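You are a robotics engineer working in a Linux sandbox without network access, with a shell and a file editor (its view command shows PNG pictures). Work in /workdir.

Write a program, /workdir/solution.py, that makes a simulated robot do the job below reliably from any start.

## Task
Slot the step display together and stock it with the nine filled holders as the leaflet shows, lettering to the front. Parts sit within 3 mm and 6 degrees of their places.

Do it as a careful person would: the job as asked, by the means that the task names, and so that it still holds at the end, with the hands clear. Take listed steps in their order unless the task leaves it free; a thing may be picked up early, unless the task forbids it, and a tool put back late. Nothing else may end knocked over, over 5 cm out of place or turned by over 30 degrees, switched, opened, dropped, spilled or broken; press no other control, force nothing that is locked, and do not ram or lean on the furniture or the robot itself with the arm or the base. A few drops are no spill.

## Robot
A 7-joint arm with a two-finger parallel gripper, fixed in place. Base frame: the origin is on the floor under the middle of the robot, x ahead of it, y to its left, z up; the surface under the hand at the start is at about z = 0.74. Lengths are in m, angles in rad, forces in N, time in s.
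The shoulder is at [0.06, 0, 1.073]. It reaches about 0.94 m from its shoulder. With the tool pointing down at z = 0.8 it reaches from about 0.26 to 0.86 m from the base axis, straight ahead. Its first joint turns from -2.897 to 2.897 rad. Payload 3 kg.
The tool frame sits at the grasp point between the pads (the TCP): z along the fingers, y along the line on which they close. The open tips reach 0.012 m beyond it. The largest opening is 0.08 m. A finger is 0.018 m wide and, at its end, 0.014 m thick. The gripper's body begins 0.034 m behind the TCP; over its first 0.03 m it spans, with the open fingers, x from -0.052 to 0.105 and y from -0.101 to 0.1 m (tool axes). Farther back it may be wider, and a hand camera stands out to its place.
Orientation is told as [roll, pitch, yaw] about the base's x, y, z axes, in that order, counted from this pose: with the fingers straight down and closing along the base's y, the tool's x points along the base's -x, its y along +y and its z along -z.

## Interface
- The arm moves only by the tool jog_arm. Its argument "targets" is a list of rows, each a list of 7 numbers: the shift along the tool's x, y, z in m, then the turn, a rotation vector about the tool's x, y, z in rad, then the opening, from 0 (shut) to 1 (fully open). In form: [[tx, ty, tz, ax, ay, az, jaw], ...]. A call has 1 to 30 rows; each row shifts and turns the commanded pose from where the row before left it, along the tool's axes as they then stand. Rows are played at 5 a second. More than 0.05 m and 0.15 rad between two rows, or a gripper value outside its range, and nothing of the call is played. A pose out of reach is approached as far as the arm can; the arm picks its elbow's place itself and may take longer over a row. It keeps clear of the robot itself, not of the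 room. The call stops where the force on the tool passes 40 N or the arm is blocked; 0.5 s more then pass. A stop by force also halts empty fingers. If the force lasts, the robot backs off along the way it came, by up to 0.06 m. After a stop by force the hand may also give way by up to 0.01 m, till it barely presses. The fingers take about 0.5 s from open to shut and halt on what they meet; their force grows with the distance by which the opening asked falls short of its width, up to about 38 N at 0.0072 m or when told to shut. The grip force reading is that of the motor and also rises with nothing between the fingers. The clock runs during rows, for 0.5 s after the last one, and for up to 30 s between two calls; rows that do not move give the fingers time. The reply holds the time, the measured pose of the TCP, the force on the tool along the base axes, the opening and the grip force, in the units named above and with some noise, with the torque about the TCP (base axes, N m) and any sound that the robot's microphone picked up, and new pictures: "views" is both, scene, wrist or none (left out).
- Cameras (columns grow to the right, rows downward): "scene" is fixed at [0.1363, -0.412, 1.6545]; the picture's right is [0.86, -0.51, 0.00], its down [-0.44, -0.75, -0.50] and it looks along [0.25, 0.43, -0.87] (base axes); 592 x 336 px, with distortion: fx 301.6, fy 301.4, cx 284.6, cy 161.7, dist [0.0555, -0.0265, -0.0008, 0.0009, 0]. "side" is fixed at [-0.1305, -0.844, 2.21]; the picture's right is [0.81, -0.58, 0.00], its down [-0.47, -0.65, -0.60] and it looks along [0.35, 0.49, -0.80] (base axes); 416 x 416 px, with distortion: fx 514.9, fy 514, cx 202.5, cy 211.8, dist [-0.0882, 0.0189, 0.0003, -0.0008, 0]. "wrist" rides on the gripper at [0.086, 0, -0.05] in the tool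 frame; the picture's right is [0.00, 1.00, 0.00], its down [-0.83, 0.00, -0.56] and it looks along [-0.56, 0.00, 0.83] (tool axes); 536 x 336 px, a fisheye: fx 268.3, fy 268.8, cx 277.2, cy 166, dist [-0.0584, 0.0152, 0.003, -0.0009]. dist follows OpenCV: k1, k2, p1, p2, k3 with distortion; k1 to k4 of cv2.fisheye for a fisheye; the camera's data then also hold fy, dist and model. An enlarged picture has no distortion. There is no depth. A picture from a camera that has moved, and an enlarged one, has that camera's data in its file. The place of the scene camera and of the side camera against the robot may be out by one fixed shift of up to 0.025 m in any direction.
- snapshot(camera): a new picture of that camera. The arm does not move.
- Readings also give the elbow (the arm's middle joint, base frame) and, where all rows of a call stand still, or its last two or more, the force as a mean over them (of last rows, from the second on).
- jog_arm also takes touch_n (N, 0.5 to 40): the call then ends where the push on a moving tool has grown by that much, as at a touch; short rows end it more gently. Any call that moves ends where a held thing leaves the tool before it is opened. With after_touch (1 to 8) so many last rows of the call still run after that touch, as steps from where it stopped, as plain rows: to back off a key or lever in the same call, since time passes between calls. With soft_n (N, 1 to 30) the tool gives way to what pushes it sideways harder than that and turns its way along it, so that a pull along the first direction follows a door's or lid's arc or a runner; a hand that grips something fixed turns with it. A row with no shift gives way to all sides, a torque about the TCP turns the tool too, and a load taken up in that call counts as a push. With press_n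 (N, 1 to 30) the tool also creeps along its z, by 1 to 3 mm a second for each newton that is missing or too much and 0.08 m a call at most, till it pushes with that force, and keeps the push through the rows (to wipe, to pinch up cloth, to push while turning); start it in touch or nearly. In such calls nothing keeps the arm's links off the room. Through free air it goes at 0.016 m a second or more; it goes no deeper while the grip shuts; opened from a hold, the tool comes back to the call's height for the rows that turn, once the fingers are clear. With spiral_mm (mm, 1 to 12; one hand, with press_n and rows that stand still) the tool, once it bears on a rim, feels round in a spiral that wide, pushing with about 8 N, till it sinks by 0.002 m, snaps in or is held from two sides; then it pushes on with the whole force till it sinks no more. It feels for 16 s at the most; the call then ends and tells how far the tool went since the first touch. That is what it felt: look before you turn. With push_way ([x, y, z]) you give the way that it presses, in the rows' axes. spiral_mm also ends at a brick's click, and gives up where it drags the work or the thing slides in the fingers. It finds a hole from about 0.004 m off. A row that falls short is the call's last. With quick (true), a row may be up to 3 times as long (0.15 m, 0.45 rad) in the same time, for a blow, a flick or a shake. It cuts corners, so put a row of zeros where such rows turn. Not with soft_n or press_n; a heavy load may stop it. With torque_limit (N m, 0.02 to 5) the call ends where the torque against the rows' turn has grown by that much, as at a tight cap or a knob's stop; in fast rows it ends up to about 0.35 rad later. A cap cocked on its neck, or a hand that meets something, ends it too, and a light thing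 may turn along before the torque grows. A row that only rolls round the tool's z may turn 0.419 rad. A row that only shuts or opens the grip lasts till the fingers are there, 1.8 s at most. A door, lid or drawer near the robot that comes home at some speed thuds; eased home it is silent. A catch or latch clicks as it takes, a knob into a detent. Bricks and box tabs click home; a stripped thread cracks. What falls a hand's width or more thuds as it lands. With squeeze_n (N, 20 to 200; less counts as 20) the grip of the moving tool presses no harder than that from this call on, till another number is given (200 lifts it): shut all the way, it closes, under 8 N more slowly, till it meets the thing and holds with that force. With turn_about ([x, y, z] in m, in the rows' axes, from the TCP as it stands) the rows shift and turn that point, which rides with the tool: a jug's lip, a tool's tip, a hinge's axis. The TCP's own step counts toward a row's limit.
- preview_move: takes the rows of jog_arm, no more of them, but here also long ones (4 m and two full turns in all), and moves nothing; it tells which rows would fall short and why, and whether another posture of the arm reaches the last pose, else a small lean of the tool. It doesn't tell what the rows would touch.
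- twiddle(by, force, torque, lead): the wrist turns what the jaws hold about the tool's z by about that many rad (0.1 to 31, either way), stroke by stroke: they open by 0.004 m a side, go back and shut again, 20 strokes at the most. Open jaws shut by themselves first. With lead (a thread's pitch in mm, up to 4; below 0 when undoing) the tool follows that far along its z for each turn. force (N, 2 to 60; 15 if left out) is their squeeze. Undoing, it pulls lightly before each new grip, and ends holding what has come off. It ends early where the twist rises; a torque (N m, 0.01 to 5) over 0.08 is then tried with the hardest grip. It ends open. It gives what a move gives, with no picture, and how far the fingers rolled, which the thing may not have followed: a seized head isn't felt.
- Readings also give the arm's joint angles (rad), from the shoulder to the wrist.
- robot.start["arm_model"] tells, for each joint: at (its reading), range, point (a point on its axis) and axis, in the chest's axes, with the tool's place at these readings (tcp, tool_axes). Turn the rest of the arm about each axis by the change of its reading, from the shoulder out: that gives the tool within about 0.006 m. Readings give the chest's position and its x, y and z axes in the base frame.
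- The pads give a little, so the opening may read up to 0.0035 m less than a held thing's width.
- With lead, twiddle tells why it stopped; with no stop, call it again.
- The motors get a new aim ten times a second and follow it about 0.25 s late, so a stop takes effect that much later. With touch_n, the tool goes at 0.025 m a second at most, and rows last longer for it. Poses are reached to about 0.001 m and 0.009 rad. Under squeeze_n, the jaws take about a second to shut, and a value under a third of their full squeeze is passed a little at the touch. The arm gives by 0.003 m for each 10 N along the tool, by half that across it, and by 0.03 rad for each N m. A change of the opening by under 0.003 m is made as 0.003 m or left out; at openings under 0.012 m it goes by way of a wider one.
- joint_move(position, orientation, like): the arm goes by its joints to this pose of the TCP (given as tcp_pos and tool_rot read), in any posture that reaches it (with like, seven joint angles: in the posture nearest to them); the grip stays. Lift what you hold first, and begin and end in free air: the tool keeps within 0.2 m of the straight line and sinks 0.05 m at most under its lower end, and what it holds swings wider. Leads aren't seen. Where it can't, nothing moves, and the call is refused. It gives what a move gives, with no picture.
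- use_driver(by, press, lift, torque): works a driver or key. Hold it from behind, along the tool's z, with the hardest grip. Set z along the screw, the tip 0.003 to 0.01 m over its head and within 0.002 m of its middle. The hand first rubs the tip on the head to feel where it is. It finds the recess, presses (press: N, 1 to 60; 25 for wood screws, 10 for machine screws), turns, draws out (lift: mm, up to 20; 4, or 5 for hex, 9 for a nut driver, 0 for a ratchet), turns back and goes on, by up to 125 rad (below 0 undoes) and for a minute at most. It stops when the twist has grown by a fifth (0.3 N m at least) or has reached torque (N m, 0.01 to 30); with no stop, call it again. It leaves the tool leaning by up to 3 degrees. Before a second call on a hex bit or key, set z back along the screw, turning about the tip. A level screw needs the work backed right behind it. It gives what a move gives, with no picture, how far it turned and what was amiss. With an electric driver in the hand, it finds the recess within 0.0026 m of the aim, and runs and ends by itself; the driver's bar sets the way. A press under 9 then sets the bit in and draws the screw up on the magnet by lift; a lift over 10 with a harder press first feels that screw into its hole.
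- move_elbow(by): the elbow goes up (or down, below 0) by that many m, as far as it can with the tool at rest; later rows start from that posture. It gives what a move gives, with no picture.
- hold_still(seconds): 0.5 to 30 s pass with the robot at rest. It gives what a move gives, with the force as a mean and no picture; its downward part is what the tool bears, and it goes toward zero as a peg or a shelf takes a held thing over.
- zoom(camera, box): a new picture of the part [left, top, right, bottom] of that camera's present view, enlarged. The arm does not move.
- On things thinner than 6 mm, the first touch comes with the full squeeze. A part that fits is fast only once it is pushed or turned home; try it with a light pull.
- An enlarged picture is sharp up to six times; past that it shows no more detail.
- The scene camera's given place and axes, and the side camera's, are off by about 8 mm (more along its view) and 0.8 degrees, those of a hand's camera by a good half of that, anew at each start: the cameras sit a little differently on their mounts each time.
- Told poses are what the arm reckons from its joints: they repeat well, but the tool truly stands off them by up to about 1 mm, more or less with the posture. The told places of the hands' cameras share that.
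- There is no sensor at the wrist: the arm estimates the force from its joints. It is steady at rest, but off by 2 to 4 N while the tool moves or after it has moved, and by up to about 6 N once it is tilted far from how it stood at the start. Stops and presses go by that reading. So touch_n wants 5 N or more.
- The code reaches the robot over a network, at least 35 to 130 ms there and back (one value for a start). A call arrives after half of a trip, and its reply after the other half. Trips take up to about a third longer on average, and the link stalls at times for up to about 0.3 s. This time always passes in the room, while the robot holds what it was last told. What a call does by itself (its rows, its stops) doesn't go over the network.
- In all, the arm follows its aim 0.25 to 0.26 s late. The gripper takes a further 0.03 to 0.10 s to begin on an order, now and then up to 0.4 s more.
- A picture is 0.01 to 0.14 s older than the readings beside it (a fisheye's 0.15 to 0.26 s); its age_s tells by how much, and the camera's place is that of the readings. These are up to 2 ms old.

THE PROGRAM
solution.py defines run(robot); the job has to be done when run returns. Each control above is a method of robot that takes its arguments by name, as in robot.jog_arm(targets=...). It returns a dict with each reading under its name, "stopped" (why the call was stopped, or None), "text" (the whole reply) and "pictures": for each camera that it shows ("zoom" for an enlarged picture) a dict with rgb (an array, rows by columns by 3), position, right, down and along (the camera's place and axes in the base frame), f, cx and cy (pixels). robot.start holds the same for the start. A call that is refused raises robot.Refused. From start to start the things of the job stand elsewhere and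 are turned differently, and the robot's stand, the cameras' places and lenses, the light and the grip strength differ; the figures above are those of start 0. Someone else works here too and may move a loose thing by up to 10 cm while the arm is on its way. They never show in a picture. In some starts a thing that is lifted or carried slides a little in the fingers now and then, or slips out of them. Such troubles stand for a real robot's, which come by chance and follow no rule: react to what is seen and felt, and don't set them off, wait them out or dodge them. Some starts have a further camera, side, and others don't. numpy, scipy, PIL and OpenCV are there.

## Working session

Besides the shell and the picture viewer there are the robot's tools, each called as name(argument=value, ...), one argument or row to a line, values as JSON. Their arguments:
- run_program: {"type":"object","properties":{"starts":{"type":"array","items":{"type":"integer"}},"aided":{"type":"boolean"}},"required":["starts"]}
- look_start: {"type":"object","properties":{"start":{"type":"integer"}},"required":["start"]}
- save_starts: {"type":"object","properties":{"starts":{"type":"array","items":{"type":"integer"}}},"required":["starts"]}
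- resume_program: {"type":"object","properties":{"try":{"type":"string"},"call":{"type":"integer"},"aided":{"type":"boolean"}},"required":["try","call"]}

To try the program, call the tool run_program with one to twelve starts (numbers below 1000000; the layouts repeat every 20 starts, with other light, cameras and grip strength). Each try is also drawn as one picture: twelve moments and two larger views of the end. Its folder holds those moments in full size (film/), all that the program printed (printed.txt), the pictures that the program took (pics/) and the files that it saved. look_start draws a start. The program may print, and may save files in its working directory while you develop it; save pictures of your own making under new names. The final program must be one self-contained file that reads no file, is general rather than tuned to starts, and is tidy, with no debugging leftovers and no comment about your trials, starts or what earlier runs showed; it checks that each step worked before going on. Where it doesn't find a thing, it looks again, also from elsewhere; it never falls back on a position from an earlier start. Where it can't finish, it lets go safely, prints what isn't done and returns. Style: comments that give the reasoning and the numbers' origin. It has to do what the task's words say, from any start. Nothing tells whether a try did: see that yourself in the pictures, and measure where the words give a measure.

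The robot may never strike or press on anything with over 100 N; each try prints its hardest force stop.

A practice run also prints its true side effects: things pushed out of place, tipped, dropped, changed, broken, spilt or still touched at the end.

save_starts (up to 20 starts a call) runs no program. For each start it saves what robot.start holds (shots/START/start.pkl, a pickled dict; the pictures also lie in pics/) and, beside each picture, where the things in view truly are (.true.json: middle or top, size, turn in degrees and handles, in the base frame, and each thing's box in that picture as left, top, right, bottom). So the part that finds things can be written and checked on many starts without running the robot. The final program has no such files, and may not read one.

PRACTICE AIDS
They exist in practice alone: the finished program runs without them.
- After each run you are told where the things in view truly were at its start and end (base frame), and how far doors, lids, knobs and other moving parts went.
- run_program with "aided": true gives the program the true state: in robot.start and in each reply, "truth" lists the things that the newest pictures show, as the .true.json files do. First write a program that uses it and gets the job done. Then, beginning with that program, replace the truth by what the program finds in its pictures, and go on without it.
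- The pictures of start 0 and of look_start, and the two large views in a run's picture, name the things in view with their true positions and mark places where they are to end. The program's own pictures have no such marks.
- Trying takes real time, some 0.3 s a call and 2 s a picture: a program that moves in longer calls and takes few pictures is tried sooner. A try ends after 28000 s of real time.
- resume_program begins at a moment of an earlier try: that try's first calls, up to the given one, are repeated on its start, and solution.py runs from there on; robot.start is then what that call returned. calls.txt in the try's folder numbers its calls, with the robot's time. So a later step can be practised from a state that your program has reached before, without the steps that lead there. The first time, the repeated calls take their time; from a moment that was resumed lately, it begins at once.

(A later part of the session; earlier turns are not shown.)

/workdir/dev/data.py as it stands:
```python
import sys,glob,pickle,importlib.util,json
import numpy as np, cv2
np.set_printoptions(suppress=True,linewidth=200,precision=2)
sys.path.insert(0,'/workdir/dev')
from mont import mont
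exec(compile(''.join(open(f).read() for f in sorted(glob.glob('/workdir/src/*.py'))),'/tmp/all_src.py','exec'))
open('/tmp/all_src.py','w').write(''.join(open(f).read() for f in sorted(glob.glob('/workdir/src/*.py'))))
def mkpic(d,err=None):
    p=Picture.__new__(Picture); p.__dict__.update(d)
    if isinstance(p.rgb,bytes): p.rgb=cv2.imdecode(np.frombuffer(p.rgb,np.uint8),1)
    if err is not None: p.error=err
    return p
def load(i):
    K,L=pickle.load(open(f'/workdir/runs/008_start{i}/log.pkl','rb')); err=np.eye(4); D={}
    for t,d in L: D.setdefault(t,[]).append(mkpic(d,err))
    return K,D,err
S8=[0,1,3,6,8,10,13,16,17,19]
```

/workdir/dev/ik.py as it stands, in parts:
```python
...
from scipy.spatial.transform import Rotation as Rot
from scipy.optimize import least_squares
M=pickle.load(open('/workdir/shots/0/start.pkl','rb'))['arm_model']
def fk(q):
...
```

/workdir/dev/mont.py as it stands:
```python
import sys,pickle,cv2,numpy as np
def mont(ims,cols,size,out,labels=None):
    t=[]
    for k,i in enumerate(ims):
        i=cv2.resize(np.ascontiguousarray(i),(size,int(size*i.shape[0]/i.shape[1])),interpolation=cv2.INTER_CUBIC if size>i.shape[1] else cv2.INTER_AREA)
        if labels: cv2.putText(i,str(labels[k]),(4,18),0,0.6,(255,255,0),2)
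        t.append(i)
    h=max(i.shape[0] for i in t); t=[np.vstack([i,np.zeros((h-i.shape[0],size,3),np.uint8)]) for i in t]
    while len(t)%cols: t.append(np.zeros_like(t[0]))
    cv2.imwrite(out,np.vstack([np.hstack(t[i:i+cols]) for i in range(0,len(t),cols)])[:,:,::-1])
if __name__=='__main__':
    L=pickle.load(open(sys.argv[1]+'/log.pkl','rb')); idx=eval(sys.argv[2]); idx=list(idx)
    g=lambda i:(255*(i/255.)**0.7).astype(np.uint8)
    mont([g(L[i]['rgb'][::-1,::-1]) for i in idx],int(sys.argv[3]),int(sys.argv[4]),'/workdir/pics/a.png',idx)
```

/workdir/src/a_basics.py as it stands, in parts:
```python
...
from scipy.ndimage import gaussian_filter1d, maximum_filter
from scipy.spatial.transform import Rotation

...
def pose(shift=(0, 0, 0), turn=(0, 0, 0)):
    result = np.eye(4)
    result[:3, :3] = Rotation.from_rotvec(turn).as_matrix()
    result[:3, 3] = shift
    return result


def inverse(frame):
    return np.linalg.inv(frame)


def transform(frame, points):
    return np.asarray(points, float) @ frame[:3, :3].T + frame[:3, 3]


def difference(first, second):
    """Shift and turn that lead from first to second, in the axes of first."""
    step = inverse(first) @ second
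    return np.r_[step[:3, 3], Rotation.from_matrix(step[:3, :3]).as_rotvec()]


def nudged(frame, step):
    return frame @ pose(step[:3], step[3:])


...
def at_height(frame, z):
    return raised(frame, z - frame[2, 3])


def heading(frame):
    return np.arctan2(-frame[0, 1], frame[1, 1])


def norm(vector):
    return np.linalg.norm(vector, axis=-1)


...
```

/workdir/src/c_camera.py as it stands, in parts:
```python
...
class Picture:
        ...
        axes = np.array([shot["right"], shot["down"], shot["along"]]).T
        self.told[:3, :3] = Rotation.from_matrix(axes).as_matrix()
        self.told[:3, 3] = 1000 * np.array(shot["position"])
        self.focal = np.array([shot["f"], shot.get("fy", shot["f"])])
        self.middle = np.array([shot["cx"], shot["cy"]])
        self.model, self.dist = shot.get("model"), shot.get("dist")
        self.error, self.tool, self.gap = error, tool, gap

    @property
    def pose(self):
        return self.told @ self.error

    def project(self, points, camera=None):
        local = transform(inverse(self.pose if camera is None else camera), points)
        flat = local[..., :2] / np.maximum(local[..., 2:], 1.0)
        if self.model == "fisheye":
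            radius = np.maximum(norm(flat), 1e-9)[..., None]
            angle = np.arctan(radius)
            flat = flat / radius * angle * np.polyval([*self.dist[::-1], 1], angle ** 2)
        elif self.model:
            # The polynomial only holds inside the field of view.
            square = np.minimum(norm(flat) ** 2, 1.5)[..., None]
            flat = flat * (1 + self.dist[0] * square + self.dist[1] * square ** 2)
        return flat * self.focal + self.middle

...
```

View /workdir/pics/a.png

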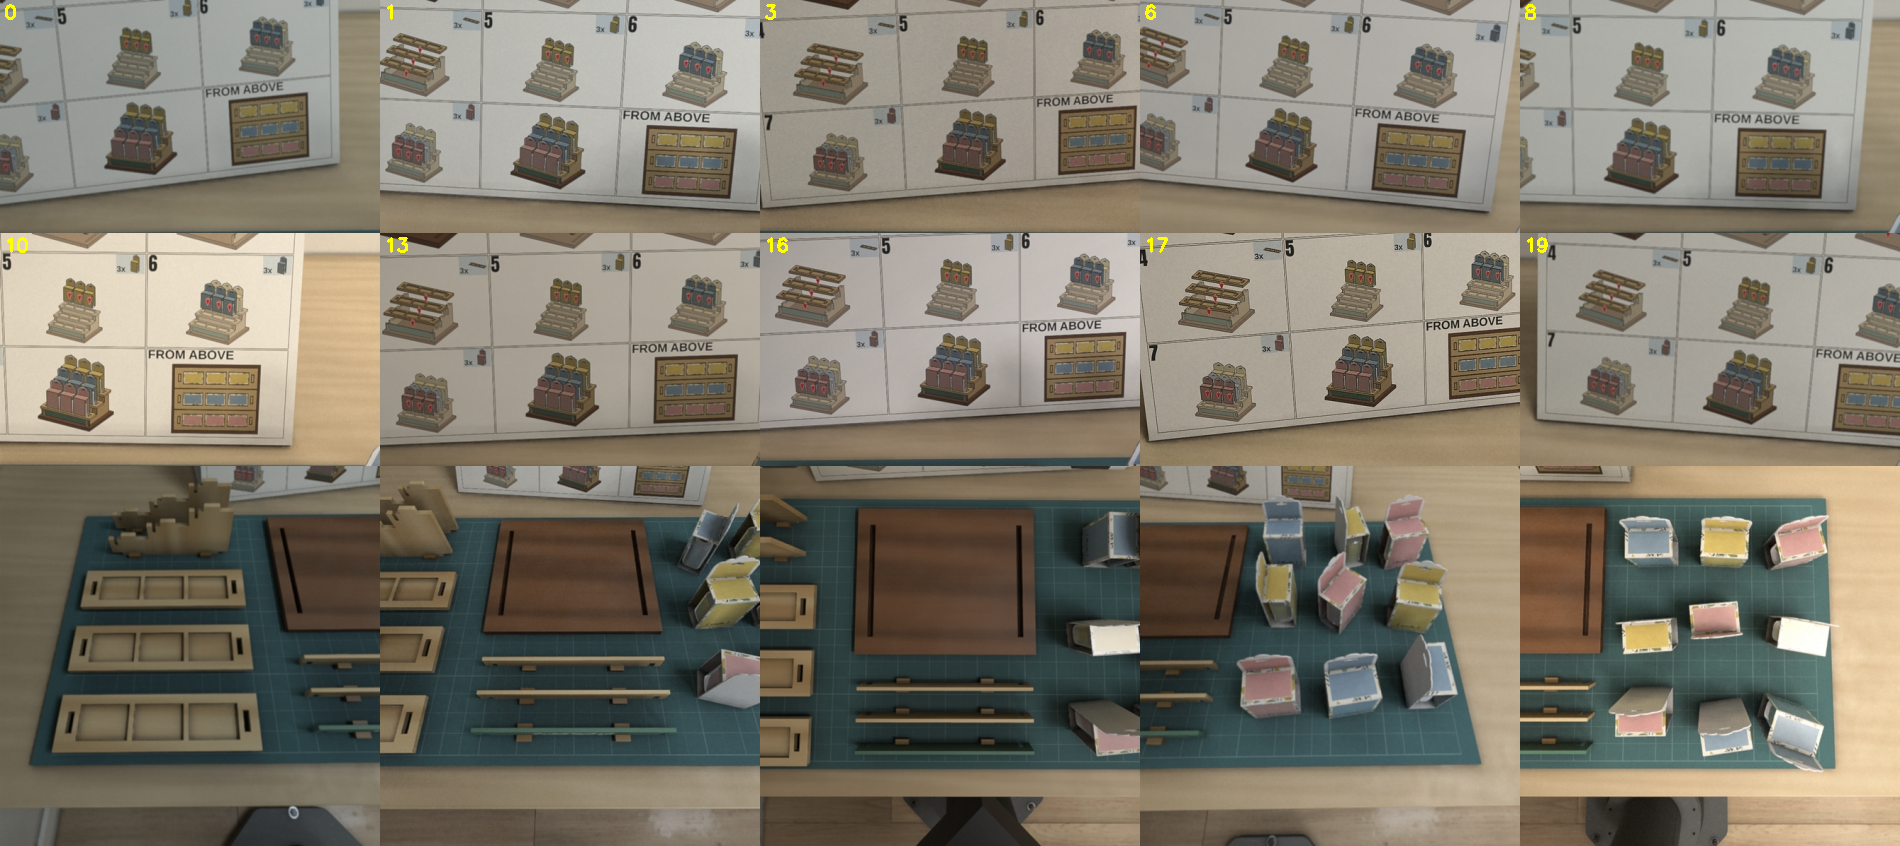

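```bash
cd /workdir && cat > src/b_shapes.py <<'E'
# ------------------------------------------------------------------- parts
# The kit's sizes, measured in calibrated pictures. In each part's own frame
# z is up and x points to the back of the finished display.

MAT_Z = 746.0           # the table at about 740 plus the mat; the base refines it
BASE_THICKNESS = 12.0
PANEL_Y = 93.0          # slots, rail notches and shelf slots, from the middle
STEP_X = (-56.0, 0.0, 56.0)
STEP_Z = (30.0, 58.0, 86.0)
NOTCH_X = -19.0         # a rail's notch, from the middle of its step
POCKET_Y = (-58.0, 0.0, 58.0)
POCKET_DEPTH = 4.5
SHELF_THICKNESS = 9.0
HEADER_X = 16.3         # the plane of a holder's header card
HOLDER_BODY, HOLDER_HEIGHT = 74.0, 116.0
CHAMFER = 0.9


def box(x, y, z):
    return np.array([sorted(x), sorted(y), sorted(z)], float).T


def around(middle, width):
    return middle - width / 2, middle + width / 2


def carve(blocks, holes):
    """The boxes that are left of the blocks once the holes are cut."""
    for hole in holes:
        pieces = []
        for block in blocks:
            if (hole[0] >= block[1]).any() or (hole[1] <= block[0]).any():
                pieces.append(block)
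                continue
            rest = block.copy()
            for axis, side in itertools.product(range(3), range(2)):
                if rest[0, axis] < hole[side, axis] < rest[1, axis]:
                    pieces.append(rest.copy())
                    pieces[-1][1 - side, axis] = rest[side, axis] = hole[side, axis]
        blocks = pieces
    return blocks


def box_edges(block, spacing):
    """Points along each edge of a box, clear of its corners, and their axis."""
    for axis in range(3):
        length = block[1, axis] - block[0, axis]
        if length < 3:
            continue
        others = [other for other in range(3) if other != axis]
        along = np.linspace(block[0, axis] + 1.4, block[1, axis] - 1.4,
                            max(int(length / spacing), 3))
        for corner in set(itertools.product(*block[:, others].T)):
            points = np.empty((len(along), 3))
            points[:, axis], points[:, others] = along, corner
            yield points, axis


class Shape:
    """A solid made of boxes, with points on the edges that a camera can see.

    outward points diagonally out of the solid at each such edge. A print is
    a flat box whose outline shows. chamfered(points, axis) picks the edges
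    that show as two lines.
    """

    def __init__(self, name, boxes, symmetric, prints=(), chamfered=None, spacing=3.0):
        self.name, self.boxes, self.symmetric = name, np.array(boxes), symmetric
        low, high = self.boxes[:, 0].min(axis=0), self.boxes[:, 1].max(axis=0)
        self.corners = np.array(list(itertools.product(*zip(low, high))))
        found = []
        for points, axis in (edge for block in boxes for edge in box_edges(block, spacing)):
            diagonals = np.insert([[1, 1], [1, -1], [-1, 1], [-1, -1]], axis, 0, axis=1)
            filled = self.contains(points[:, None] + 0.02 * diagonals)
            convex = filled.sum(axis=1) == 1
            points, outward = points[convex], -diagonals[filled[convex].argmax(axis=1)]
            if len(points) and chamfered and chamfered(points[0], axis):
                found += [(points - CHAMFER * outward * side, axis, outward)
                          for side in np.delete(np.eye(3), axis, axis=0)]
            else:
                found.append((points, axis, outward))
        found += [(points, axis, 0 * points)
                  for block in prints for points, axis in box_edges(block, spacing)]
        self.points = np.vstack([points for points, _, _ in found])
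        self.tangents = np.vstack([0 * points + np.eye(3)[axis] for points, axis, _ in found])
        self.outward = np.vstack([outward for _, _, outward in found])

    def contains(self, points, margin=0.0):
        points = points[..., None, :]
        inside = (points > self.boxes[:, 0] - margin) & (points < self.boxes[:, 1] + margin)
        return inside.all(axis=-1).any(axis=-1)


def end_slots(length, z):
    return [box(around(0, length), around(y, 6.7), z) for y in (-PANEL_Y, PANEL_Y)]


def panel_shape():
    ply = around(0, 6)
    steps = list(zip(STEP_X, STEP_Z))
    blocks = [box(around(x, 56), ply, (0, z)) for x, z in steps]
    notches = [box(around(x + NOTCH_X, 4.7), ply, (z - 13, z)) for x, z in steps]
    tabs = [box(around(x, 20), ply, (z, z + 8.5)) for x, z in steps]
    tabs.append(box(around(0, 140), ply, (-8, 0)))
    # Tabs and notches have lead-ins; the steps' own corners are square.
    return Shape("side panel", carve(blocks, notches) + tabs, False, spacing=2.0,
                 chamfered=lambda point, axis: axis == 1 and abs(point[0]) not in (28, 84))


def holder_shape():
    width = around(0, 51)
    sleeve = carve([box((-16.4, 16.4), width, (0, HOLDER_BODY))],
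                   [box((-15.6, 15.6), width, (0.8, HOLDER_BODY - 0.8))])
    header = box(around(HEADER_X, 1.4), width, (HOLDER_BODY, 100))
    shape = Shape("holder", sleeve + [header], False, prints=HOLDER_PRINTS, spacing=2.0)
    # The header ends in a scalloped crown: it hides things but has no straight edge.
    straight = shape.points[:, 2] != 100
    for name in ("points", "tangents", "outward"):
        setattr(shape, name, getattr(shape, name)[straight])
    crown = [box(around(HEADER_X, 1.4), around(0, span), (100, top))
             for span, top in ((46, 105), (33, 111), (13, HOLDER_HEIGHT))]
    shape.boxes = np.vstack([shape.boxes, crown, [box((-12, 12), (-21, 21), (1, 73))]])  # the bottle
    shape.corners[shape.corners[:, 2] > 0, 2] = HOLDER_HEIGHT
    return shape


# The coloured fields on a holder's top, front and header.
HOLDER_PRINTS = [box((-12.4, 12.4), (-22, 22), (74.1, 74.1)),
                 box((-16.5, -16.5), (-22, 22), (3, 71)),
                 box((15.5, 15.5), (-22, 22), (74.1, 105.4))]
# Origins: the middle of the top face, but a panel's shoulder and a holder's foot.
BASE = Shape("base", carve([box((-92, 92), (-112, 112), (-BASE_THICKNESS, 0))],
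                           end_slots(140.7, (-9, 0))), True)
RAIL = Shape("rail", carve([box((-2, 2), (-104, 104), (-26, 0))], end_slots(4, (-26, -13))), True,
             chamfered=lambda point, axis: axis == 0 and abs(point[1]) < 104)
SHELF = Shape("shelf", carve([box((-27, 27), (-106, 106), (-SHELF_THICKNESS, 0))],
                             end_slots(20.7, (-SHELF_THICKNESS, 0))
                             + [box((-17.5, 17.5), around(y, 53), (-POCKET_DEPTH, 0))
                                for y in POCKET_Y]), True)
PANEL, HOLDER = panel_shape(), holder_shape()


class Part:
    def __init__(self, shape, where, support=0.0):
        self.shape, self.pose, self.support = shape, where, support
        self.colour = None
        self.seat = None    # its place in the base's frame, once it sits there

    @property
    def corners(self):
        return transform(self.pose, self.shape.corners)

    @property
    def middle(self):
        return self.corners.mean(axis=0)


def hand_boxes(gap):
    """Finger tips, finger roots and palm in the tool frame, a little generous."""
    half = gap / 2
    fingers = [block for side in (-1, 1) for block in (
        box((-9.5, 9.5), (side * half, side * (half + 14.5)), (-9, 12.5)),
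        box((-11, 11), (side * (half + 6), side * (half + 27)), (-34, -9)))]
    return np.array(fingers + [box((-22, 22), (-101, 101), (-64, -34))])


E
cat > src/d_vision.py <<'E'
# ------------------------------------------------------------------ vision


def hidden(eye, points, frame, boxes):
    """Which points one of the boxes, given in that frame, hides from the eye."""
    back = inverse(frame)
    eye = transform(back, eye)
    rays = transform(back, points) - eye
    rays = np.where(abs(rays) < 1e-9, 1e-9, rays)[:, None]
    first, second = (boxes[:, 0] + 0.01 - eye) / rays, (boxes[:, 1] - 0.01 - eye) / rays
    enter, leave = np.minimum(first, second).max(axis=2), np.maximum(first, second).min(axis=2)
    return ((enter < leave) & (enter < 1) & (leave > 0)).any(axis=1)


def visible(picture, points, parts):
    seen = picture.contains(picture.project(points))
    solids = [(part.pose, part.shape.boxes) for part in parts]
    for frame, boxes in solids + [(picture.tool, hand_boxes(picture.gap))]:
        seen[seen] = ~hidden(picture.pose[:3, 3], points[seen], frame, boxes)
    return seen


def visible_edges(picture, part, others):
    """A part's edge points in view, their normals in the picture, and px per mm."""
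    points = transform(part.pose, part.shape.points)
    seen = visible(picture, points, [part, *others])
    ahead = transform(part.pose, part.shape.points + 0.5 * part.shape.tangents)
    points, along = points[seen], picture.project(ahead[seen]) - picture.project(points[seen])
    scale = picture.focal[0] / transform(inverse(picture.pose), points)[:, 2]
    side_on = norm(along) > 0.12 * scale
    normals = along[:, ::-1] * (-1, 1) / np.maximum(norm(along), 1e-9)[:, None]
    return points[side_on], normals[side_on], scale[side_on]


def slopes(image):
    return [cv2.Sobel(image, cv2.CV_32F, *order, scale=1 / 8) for order in ((1, 0), (0, 1))]


def edge_field(picture, cell):
    """Edge directions as doubled angles, of length 1 where clear, cell px to a cell."""
    image = cv2.GaussianBlur(picture.rgb.astype(np.float32), None, max(0.35 * cell, 0.8))
    dx, dy = slopes(np.log(image + 25))
    strength = (dx ** 2 + dy ** 2).sum(axis=2, keepdims=True)
    field = np.dstack([(dx ** 2 - dy ** 2).sum(axis=2), 2 * (dx * dy).sum(axis=2)])
    field /= strength + 12 * np.median(strength) + 1e-7
    return cv2.GaussianBlur(field, None, 0.4 * cell)


def likely_poses(part, pictures, others, pivot, span, count=3):
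    """The best poses on a grid of shifts and turns (up to span) about the pivot."""
    radius = norm(part.corners - pivot[:3, 3]).max() * 0.7
    reach = np.array(span) * ([1] * 3 + [radius] * 3)
    # About 5000 poses, but no finer than the refinement's own reach.
    step = max((np.prod(2 * reach[reach > 0]) / 5000) ** (1 / (reach > 0).sum()), 0.8)
    axes = [np.linspace(-end, end, 2 * int(np.ceil(mm / step)) + 1) for end, mm in zip(span, reach)]
    grid = np.stack(np.meshgrid(*axes, indexing="ij"), axis=-1)
    steps = grid.reshape(-1, 6)
    turns = Rotation.from_rotvec(steps[:, 3:]).as_matrix().transpose(0, 2, 1)
    score = np.zeros(len(steps))
    for picture in pictures:
        points, normals, scale = visible_edges(picture, part, others)
        if len(points) < 8:
            continue
        thin = len(points) // 200 + 1
        moved = transform(inverse(pivot), points[::thin]) @ turns + steps[:, None, :3]
        pixels = picture.project(moved, inverse(pivot) @ picture.pose).astype(np.float32)
        field = cv2.remap(edge_field(picture, step * np.median(scale)), pixels, None, cv2.INTER_LINEAR)
        nx, ny = normals[::thin].T
        score += thin * (field[..., 0] @ (nx ** 2 - ny ** 2) + field[..., 1] @ (2 * nx * ny))
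    table = score.reshape(grid.shape[:-1]).squeeze()
    peaks = np.flatnonzero(table == maximum_filter(table, 3))
    return [nudged(pivot, steps[index]) @ inverse(pivot) @ part.pose
            for index in peaks[np.argsort(-score[peaks])[:count]]]


def edge_crossings(picture, pixels, normals, reach):
    """Where edges cross the normals (px, to a fraction), and their strength over noise."""
    offsets = np.arange(-np.ceil(reach) - 3, np.ceil(reach) + 3.1, 0.5)
    line = pixels[:, None] + offsets[:, None] * normals[:, None]
    along = normals[:, None, ::-1] * (-1, 1)
    profile = np.mean([picture.colours(line + shift * along) for shift in (-2, -1, 0, 1, 2)], axis=0)
    slope = 2 * norm(gaussian_filter1d(profile, 1.5, axis=1, order=1))
    before, here, after = slope[:, :-2], slope[:, 1:-1], slope[:, 2:]
    peak = (here > before) & (here >= after)
    fraction = 0.25 * (before - after) / np.minimum(before - 2 * here + after, -1e-6)
    return offsets[1:-1] + fraction * peak, peak * here / picture.edge_noise


def refine(part, pictures, others, pivot, expected, spread):
    """Fit a part's pose to the edges in the pictures.

    spread tells how far it may well be from the expected pose, along and
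    about the pivot's axes. Each model point is drawn to the edges near it,
    within a window that narrows; support is the share that ends on one.
    """
    probes = [pose(shift) for shift in 0.05 * np.eye(3)]
    probes += [pose(turn=turn) for turn in 0.0005 * np.eye(3)]
    sizes = np.repeat([0.05, 0.0005], 3)
    prior = np.diag(1 / np.square(spread))
    for windows in ((1.0, 0.7, 0.5, 0.4), (0.4, 0.3, 0.2, 0.2, 0.2)):
        so_far = difference(pivot, part.pose @ inverse(expected) @ pivot)
        views = []
        for picture in pictures:
            points, normals, scale = visible_edges(picture, part, others)
            if len(points) < 4:
                continue
            pixels = picture.project(points)
            moves = [picture.project(transform(pivot @ probe @ inverse(pivot), points)) - pixels
                     for probe in probes]
            jacobian = (np.array(moves) * normals).sum(axis=2).T / sizes
            reach = min(3 * windows[0] * scale.max(), 40)
            views.append((jacobian, scale, *edge_crossings(picture, pixels, normals, reach)))
        step, part.support = np.zeros(6), 0.0
        if not views:
            return part
        for window in windows:
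            matrix, vector, shares = prior.copy(), -prior @ so_far, []
            for jacobian, scale, offsets, strength in views:
                width = np.hypot(window * scale, 0.55)
                near = np.exp(-0.5 * ((offsets - (jacobian @ step)[:, None]) / width[:, None]) ** 2)
                pull = near * strength ** 2 + 1e-12
                target = (pull * offsets).sum(axis=1) / pull.sum(axis=1)
                shares.append((near * strength ** 4 / (1 + strength ** 4)).max(axis=1))
                # Neighbouring points share their errors, so each counts for little.
                weight = shares[-1] / (2 * width) ** 2
                matrix += jacobian.T * weight @ jacobian
                vector += jacobian.T * weight @ target
            step = np.linalg.solve(matrix, vector)
        part.pose = nudged(pivot, step) @ inverse(pivot) @ part.pose
        shares = np.concatenate(shares)
        part.support = shares.sum() / (len(shares) + 10)
    return part


def locate(part, pictures, others, span, spread, pivot=None):
    """A copy of the part where the pictures show it, near where it is thought to be."""
    pivot = pose(part.middle, (0, 0, heading(part.pose))) if pivot is None else pivot
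    others = [other for other in others if other is not part]
    starts = likely_poses(part, pictures, others, pivot, span) + [part.pose]
    fits = [refine(Part(part.shape, start), pictures, others, pivot, part.pose, spread)
            for start in starts]
    return max(fits, key=lambda fit: fit.support)


class Plan:
    """Views from above of a rectangle on the table, made from several pictures."""

    def __init__(self, pictures, frame, size, cell):
        self.pictures, self.frame, self.cell = pictures, at_height(frame, 0), cell
        self.x, self.y = (np.arange(-side / 2, side / 2, cell) for side in size)
        self.rises = {}

    def layers(self, z):
        """Each picture laid on the plane at height z, and where it covers that."""
        grid = np.stack(np.meshgrid(self.x, self.y, [z]), axis=-1)[:, :, 0]
        points = transform(self.frame, grid)
        for picture in self.pictures:
            pixels = picture.project(points)
            yield picture.colours(pixels), picture.contains(pixels)

    def rise(self, z):
        """The way in which red rises: top faces are redder than sides and mat.

        Edges that do lie at this height fall together in all pictures.
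        """
        if z not in self.rises:
            total, views = 0.0, 0.5
            for colours, covered in self.layers(z):
                red = cv2.GaussianBlur(np.log(colours[..., 0] + 20), None, 0.6)
                slope = np.array(slopes(red))
                total = total + covered * slope / np.sqrt((slope ** 2).sum(axis=0) + 0.06 ** 2)
                views = views + covered
            self.rises[z] = np.pad(total / views, ((0, 0), (90, 90), (90, 90))).astype(np.float32)
        return self.rises[z]

    def matches(self, shape, resting, count):
        """The poses where the shape's top edges fit best, lying as in resting."""
        points, outward = transform(resting, shape.points), shape.outward @ resting[:3, :3].T
        clear = ~hidden(np.array([0, 0, 1e6]), points + (0, 0, 0.1) - 0.1 * outward * (1, 1, 0),
                        resting, shape.boxes)
        top = np.flatnonzero((outward[:, 2] > 0.5) & clear)
        top = top[::len(top) // 120 + 1]
        period = np.pi if shape.symmetric and resting[2, 2] ** 2 > 0.5 else 2 * np.pi
        yaws = np.arange(0, period, 1.3 * self.cell / norm(points[top, :2]).max())
        rows, columns = len(self.y), len(self.x)
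        best, best_yaw = np.zeros((rows, columns), np.float32), np.zeros((rows, columns))
        for yaw in yaws:
            turn, score = pose(turn=(0, 0, yaw)), np.zeros((rows, columns), np.float32)
            for (x, y, z), out in zip(transform(turn, points[top]), transform(turn, outward[top])):
                row, column = 90 + round(y / self.cell), 90 + round(x / self.cell)
                window = self.rise(round(z))[:, row:row + rows, column:column + columns]
                for axis in range(2):
                    cv2.scaleAdd(window[axis], -out[axis] / len(top), score, score)
            best_yaw[score > best] = yaw
            best = np.maximum(best, score)
        peaks = np.argwhere((best == maximum_filter(best, 2 * int(8 / self.cell) + 1)) & (best > 0.1))
        peaks = peaks[np.argsort(-best[tuple(peaks.T)])[:count]]
        return [Part(shape, self.frame @ pose((self.x[c], self.y[r], 0), (0, 0, best_yaw[r, c])) @ resting,
                     best[r, c]) for r, c in peaks]


def standing(shape, floor):
    return pose((0, 0, floor - shape.corners[:, 2].min()))


def calibrate(base, pictures, error):
    """Find the hand camera's true mount and the base's pose from views all round it.

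    The base is fitted in each view alone; then one mount and one level base
    are sought that put its corners where those fits saw them.
    """
    fits = [locate(base, [picture], [], (16, 16, 14, 0, 0, 0.03), (20, 20, 20, 0.03, 0.03, 0.05))
            for picture in pictures]
    fits = [locate(fit, [picture], [], (3, 3, 6, 0, 0, 0), (20, 20, 20, 0.03, 0.03, 0.05))
            for fit, picture in zip(fits, pictures)]
    top = BASE.corners[BASE.corners[:, 2] == 0]
    seen = [(picture, picture.project(transform(fit.pose, top)))
            for fit, picture in zip(fits, pictures) if fit.support > 0.45]
    if len(seen) < 4:
        return False

    def misses(values):
        corners = transform(base.pose @ pose(values[6:9], (0, 0, values[9])), top)
        return np.ravel([picture.project(corners, nudged(picture.told, values[:6])) - pixels
                         for picture, pixels in seen])

    found = least_squares(misses, np.zeros(10), loss="soft_l1", f_scale=0.5, x_scale="jac")
    error[:] = nudged(np.eye(4), found.x[:6])
    base.pose = base.pose @ pose(found.x[6:9], (0, 0, found.x[9]))
    note("calib", [f.support for f in fits], found.x[:6] * [1, 1, 1, 1e3, 1e3, 1e3], np.median(abs(found.fun)), abs(found.fun).max())  #D
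    return np.median(abs(found.fun)) < 0.6


E
python3 - <<'E'
import re
s=open('/workdir/src/a_basics.py').read()
s=s.replace("from scipy.spatial","from scipy.optimize import least_squares\nfrom scipy.spatial")
open('/workdir/src/a_basics.py','w').write(s)
s=open('/workdir/src/c_camera.py').read()
s=s.replace('''    def project(self''','''    @property
    def edge_noise(self):
        """The slope (levels per px) that grain alone rarely reaches."""
        green = self.rgb[::4, :, 1].astype(float)
        return 1.0 + 0.9 * np.minimum(abs(green[:, 2:] - green[:, :-2]), 6).mean()

    def project(self''')
open('/workdir/src/c_camera.py','w').write(s)
E
cat >> dev/data.py <<'E'
def note(*a): print(*[np.round(x,2) if isinstance(x,(list,tuple,np.ndarray,float,np.floating)) else x for x in a])
U=np.array([1,1,1,1e3,1e3,1e3])
def draw(p,parts,others=(),sc=2,flip=True):
    im=cv2.resize(p.rgb,None,fx=sc,fy=sc,interpolation=cv2.INTER_CUBIC);im=(255*(im/255.)**0.7).astype(np.uint8)
    for k,part in enumerate(parts):
        pts,n,s=visible_edges(p,part,[o for o in [*parts,*others] if o is not part])
        for u in (p.project(pts)+.5)*sc-.5: cv2.circle(im,tuple((u*16).astype(int).tolist()),12,[(255,0,0),(0,255,0),(0,0,255),(255,0,255)][k%4],-1,cv2.LINE_AA,4)
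    return im[::-1,::-1] if flip else im
E
cat > /tmp/t.py <<'E'
import sys,time; sys.path.insert(0,'dev')
from data import *
out={}
for i in S8:
    K,D,err=load(i); t=time.time()
    m=Plan([D['survey'][3]],K@pose((-70,0,0),(0,0,.1)),(400,500),4).matches(BASE,standing(BASE,MAT_Z),3)
    b=m[0]
    if b.pose[:3,0]@K[:3,0]<0: b.pose=b.pose@pose(turn=(0,0,np.pi))
    note(i,[x.support for x in m],difference(K,b.pose)*U,D['calib'][0].edge_noise)
    calibrate(b,D['calib']+D['survey'][2:4],err); note('   ',difference(K,b.pose)*U,time.time()-t); out[i]=(b.pose,err.copy())
pickle.dump(out,open('/tmp/cal.pkl','wb'))
E
python3 /tmp/t.py
```

```text
0 [0.59 0.45 0.37] [ 1.84  5.2   0.    0.    0.   26.64] 2.63
calib [0.85 0.95 0.94 0.93 0.86 0.96 0.94 0.89] [-4.64 -0.51  5.28  6.55 -1.65  9.72] 0.1 0.87
    [ 0.61  0.05 -1.38  0.    0.   -0.72] 3.18
1 [0.54 0.43 0.4 ] [-1.34 -3.16  0.    0.    0.   -9.46] 3.29
calib [0.92 0.96 0.95 0.93 0.85 0.95 0.95 0.92] [ 0.75 -3.94  8.25 -4.47  3.45  2.77] 0.18 0.61
    [-0.36 -1.91 -1.53  0.    0.    1.4 ] 3.29
3 [0.37 0.36 0.34] [-1.34 -3.16  0.    0.    0.   -9.46] 3.62
calib [0.91 0.95 0.83 0.9  0.9  0.94 0.93 0.92] [  2.66  -0.26 -10.93   1.03   2.45   0.3 ] 0.15 0.84
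    [ 0.13 -0.23 -0.98  0.    0.   -0.27] 3.08
6 [0.58 0.44 0.42] [-5.72  0.42  0.    0.    0.   -9.46] 2.85
calib [0.93 0.96 0.95 0.9  0.86 0.96 0.95 0.91] [ 0.48 -0.5   3.7  -4.17 -0.91 -5.32] 0.14 0.59
    [ 0.9  -0.29 -1.24  0.    0.    1.48] 2.81
8 [0.61 0.45 0.44] [ 2.24  1.22  0.    0.    0.   -9.46] 2.87
calib [0.92 0.97 0.88 0.95 0.85 0.97 0.95 0.87] [ 1.33 -4.78  0.9   0.45 -4.73  7.2 ] 0.13 0.47
    [-0.44  0.66 -0.76  0.    0.   -2.84] 2.86
10 [0.55 0.43 0.41] [ 1.84  5.2   0.    0.    0.   -9.46] 3.53
calib [0.91 0.96 0.9  0.94 0.87 0.95 0.94 0.93] [-2.9  -5.46  0.66 -3.03 -1.59 -2.65] 0.12 0.58
    [-0.85 -0.1  -1.11  0.    0.   -0.87] 2.71
13 [0.57 0.43 0.43] [-2.14  4.8   0.    0.    0.   -9.46] 2.86
calib [0.93 0.96 0.92 0.92 0.88 0.95 0.93 0.94] [-4.18 -0.27 -2.85  1.29 -3.55 -4.59] 0.14 0.56
    [ 1.11 -0.33 -0.49  0.    0.    2.25] 2.81
16 [0.57 0.43 0.41] [ 6.22  1.62  0.    0.    0.   26.64] 2.89
calib [0.89 0.95 0.89 0.94 0.9  0.95 0.95 0.93] [-1.39 -4.59 -4.62  6.35  2.62  9.74] 0.12 0.42
    [-0.47  0.43 -1.4   0.    0.   -0.54] 3.01
17 [0.56 0.42 0.38] [-5.32 -3.56  0.    0.    0.   26.64] 3.75
calib [0.89 0.91 0.9  0.86 0.88 0.89 0.88 0.94] [ 1.98  0.94  9.55 -0.79  0.74  6.57] 0.18 1.34
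    [-1.56  0.29 -1.09  0.    0.    2.83] 2.88
19 [0.54 0.41 0.41] [-9.7   0.02  0.    0.    0.   -9.46] 3.06
calib [0.92 0.96 0.93 0.92 0.85 0.95 0.94 0.81] [ 2.89  0.95  0.26 -7.34 -7.79  2.65] 0.26 2.6
    [-0.64  0.19  0.17  0.    0.   -1.61] 3.0
```

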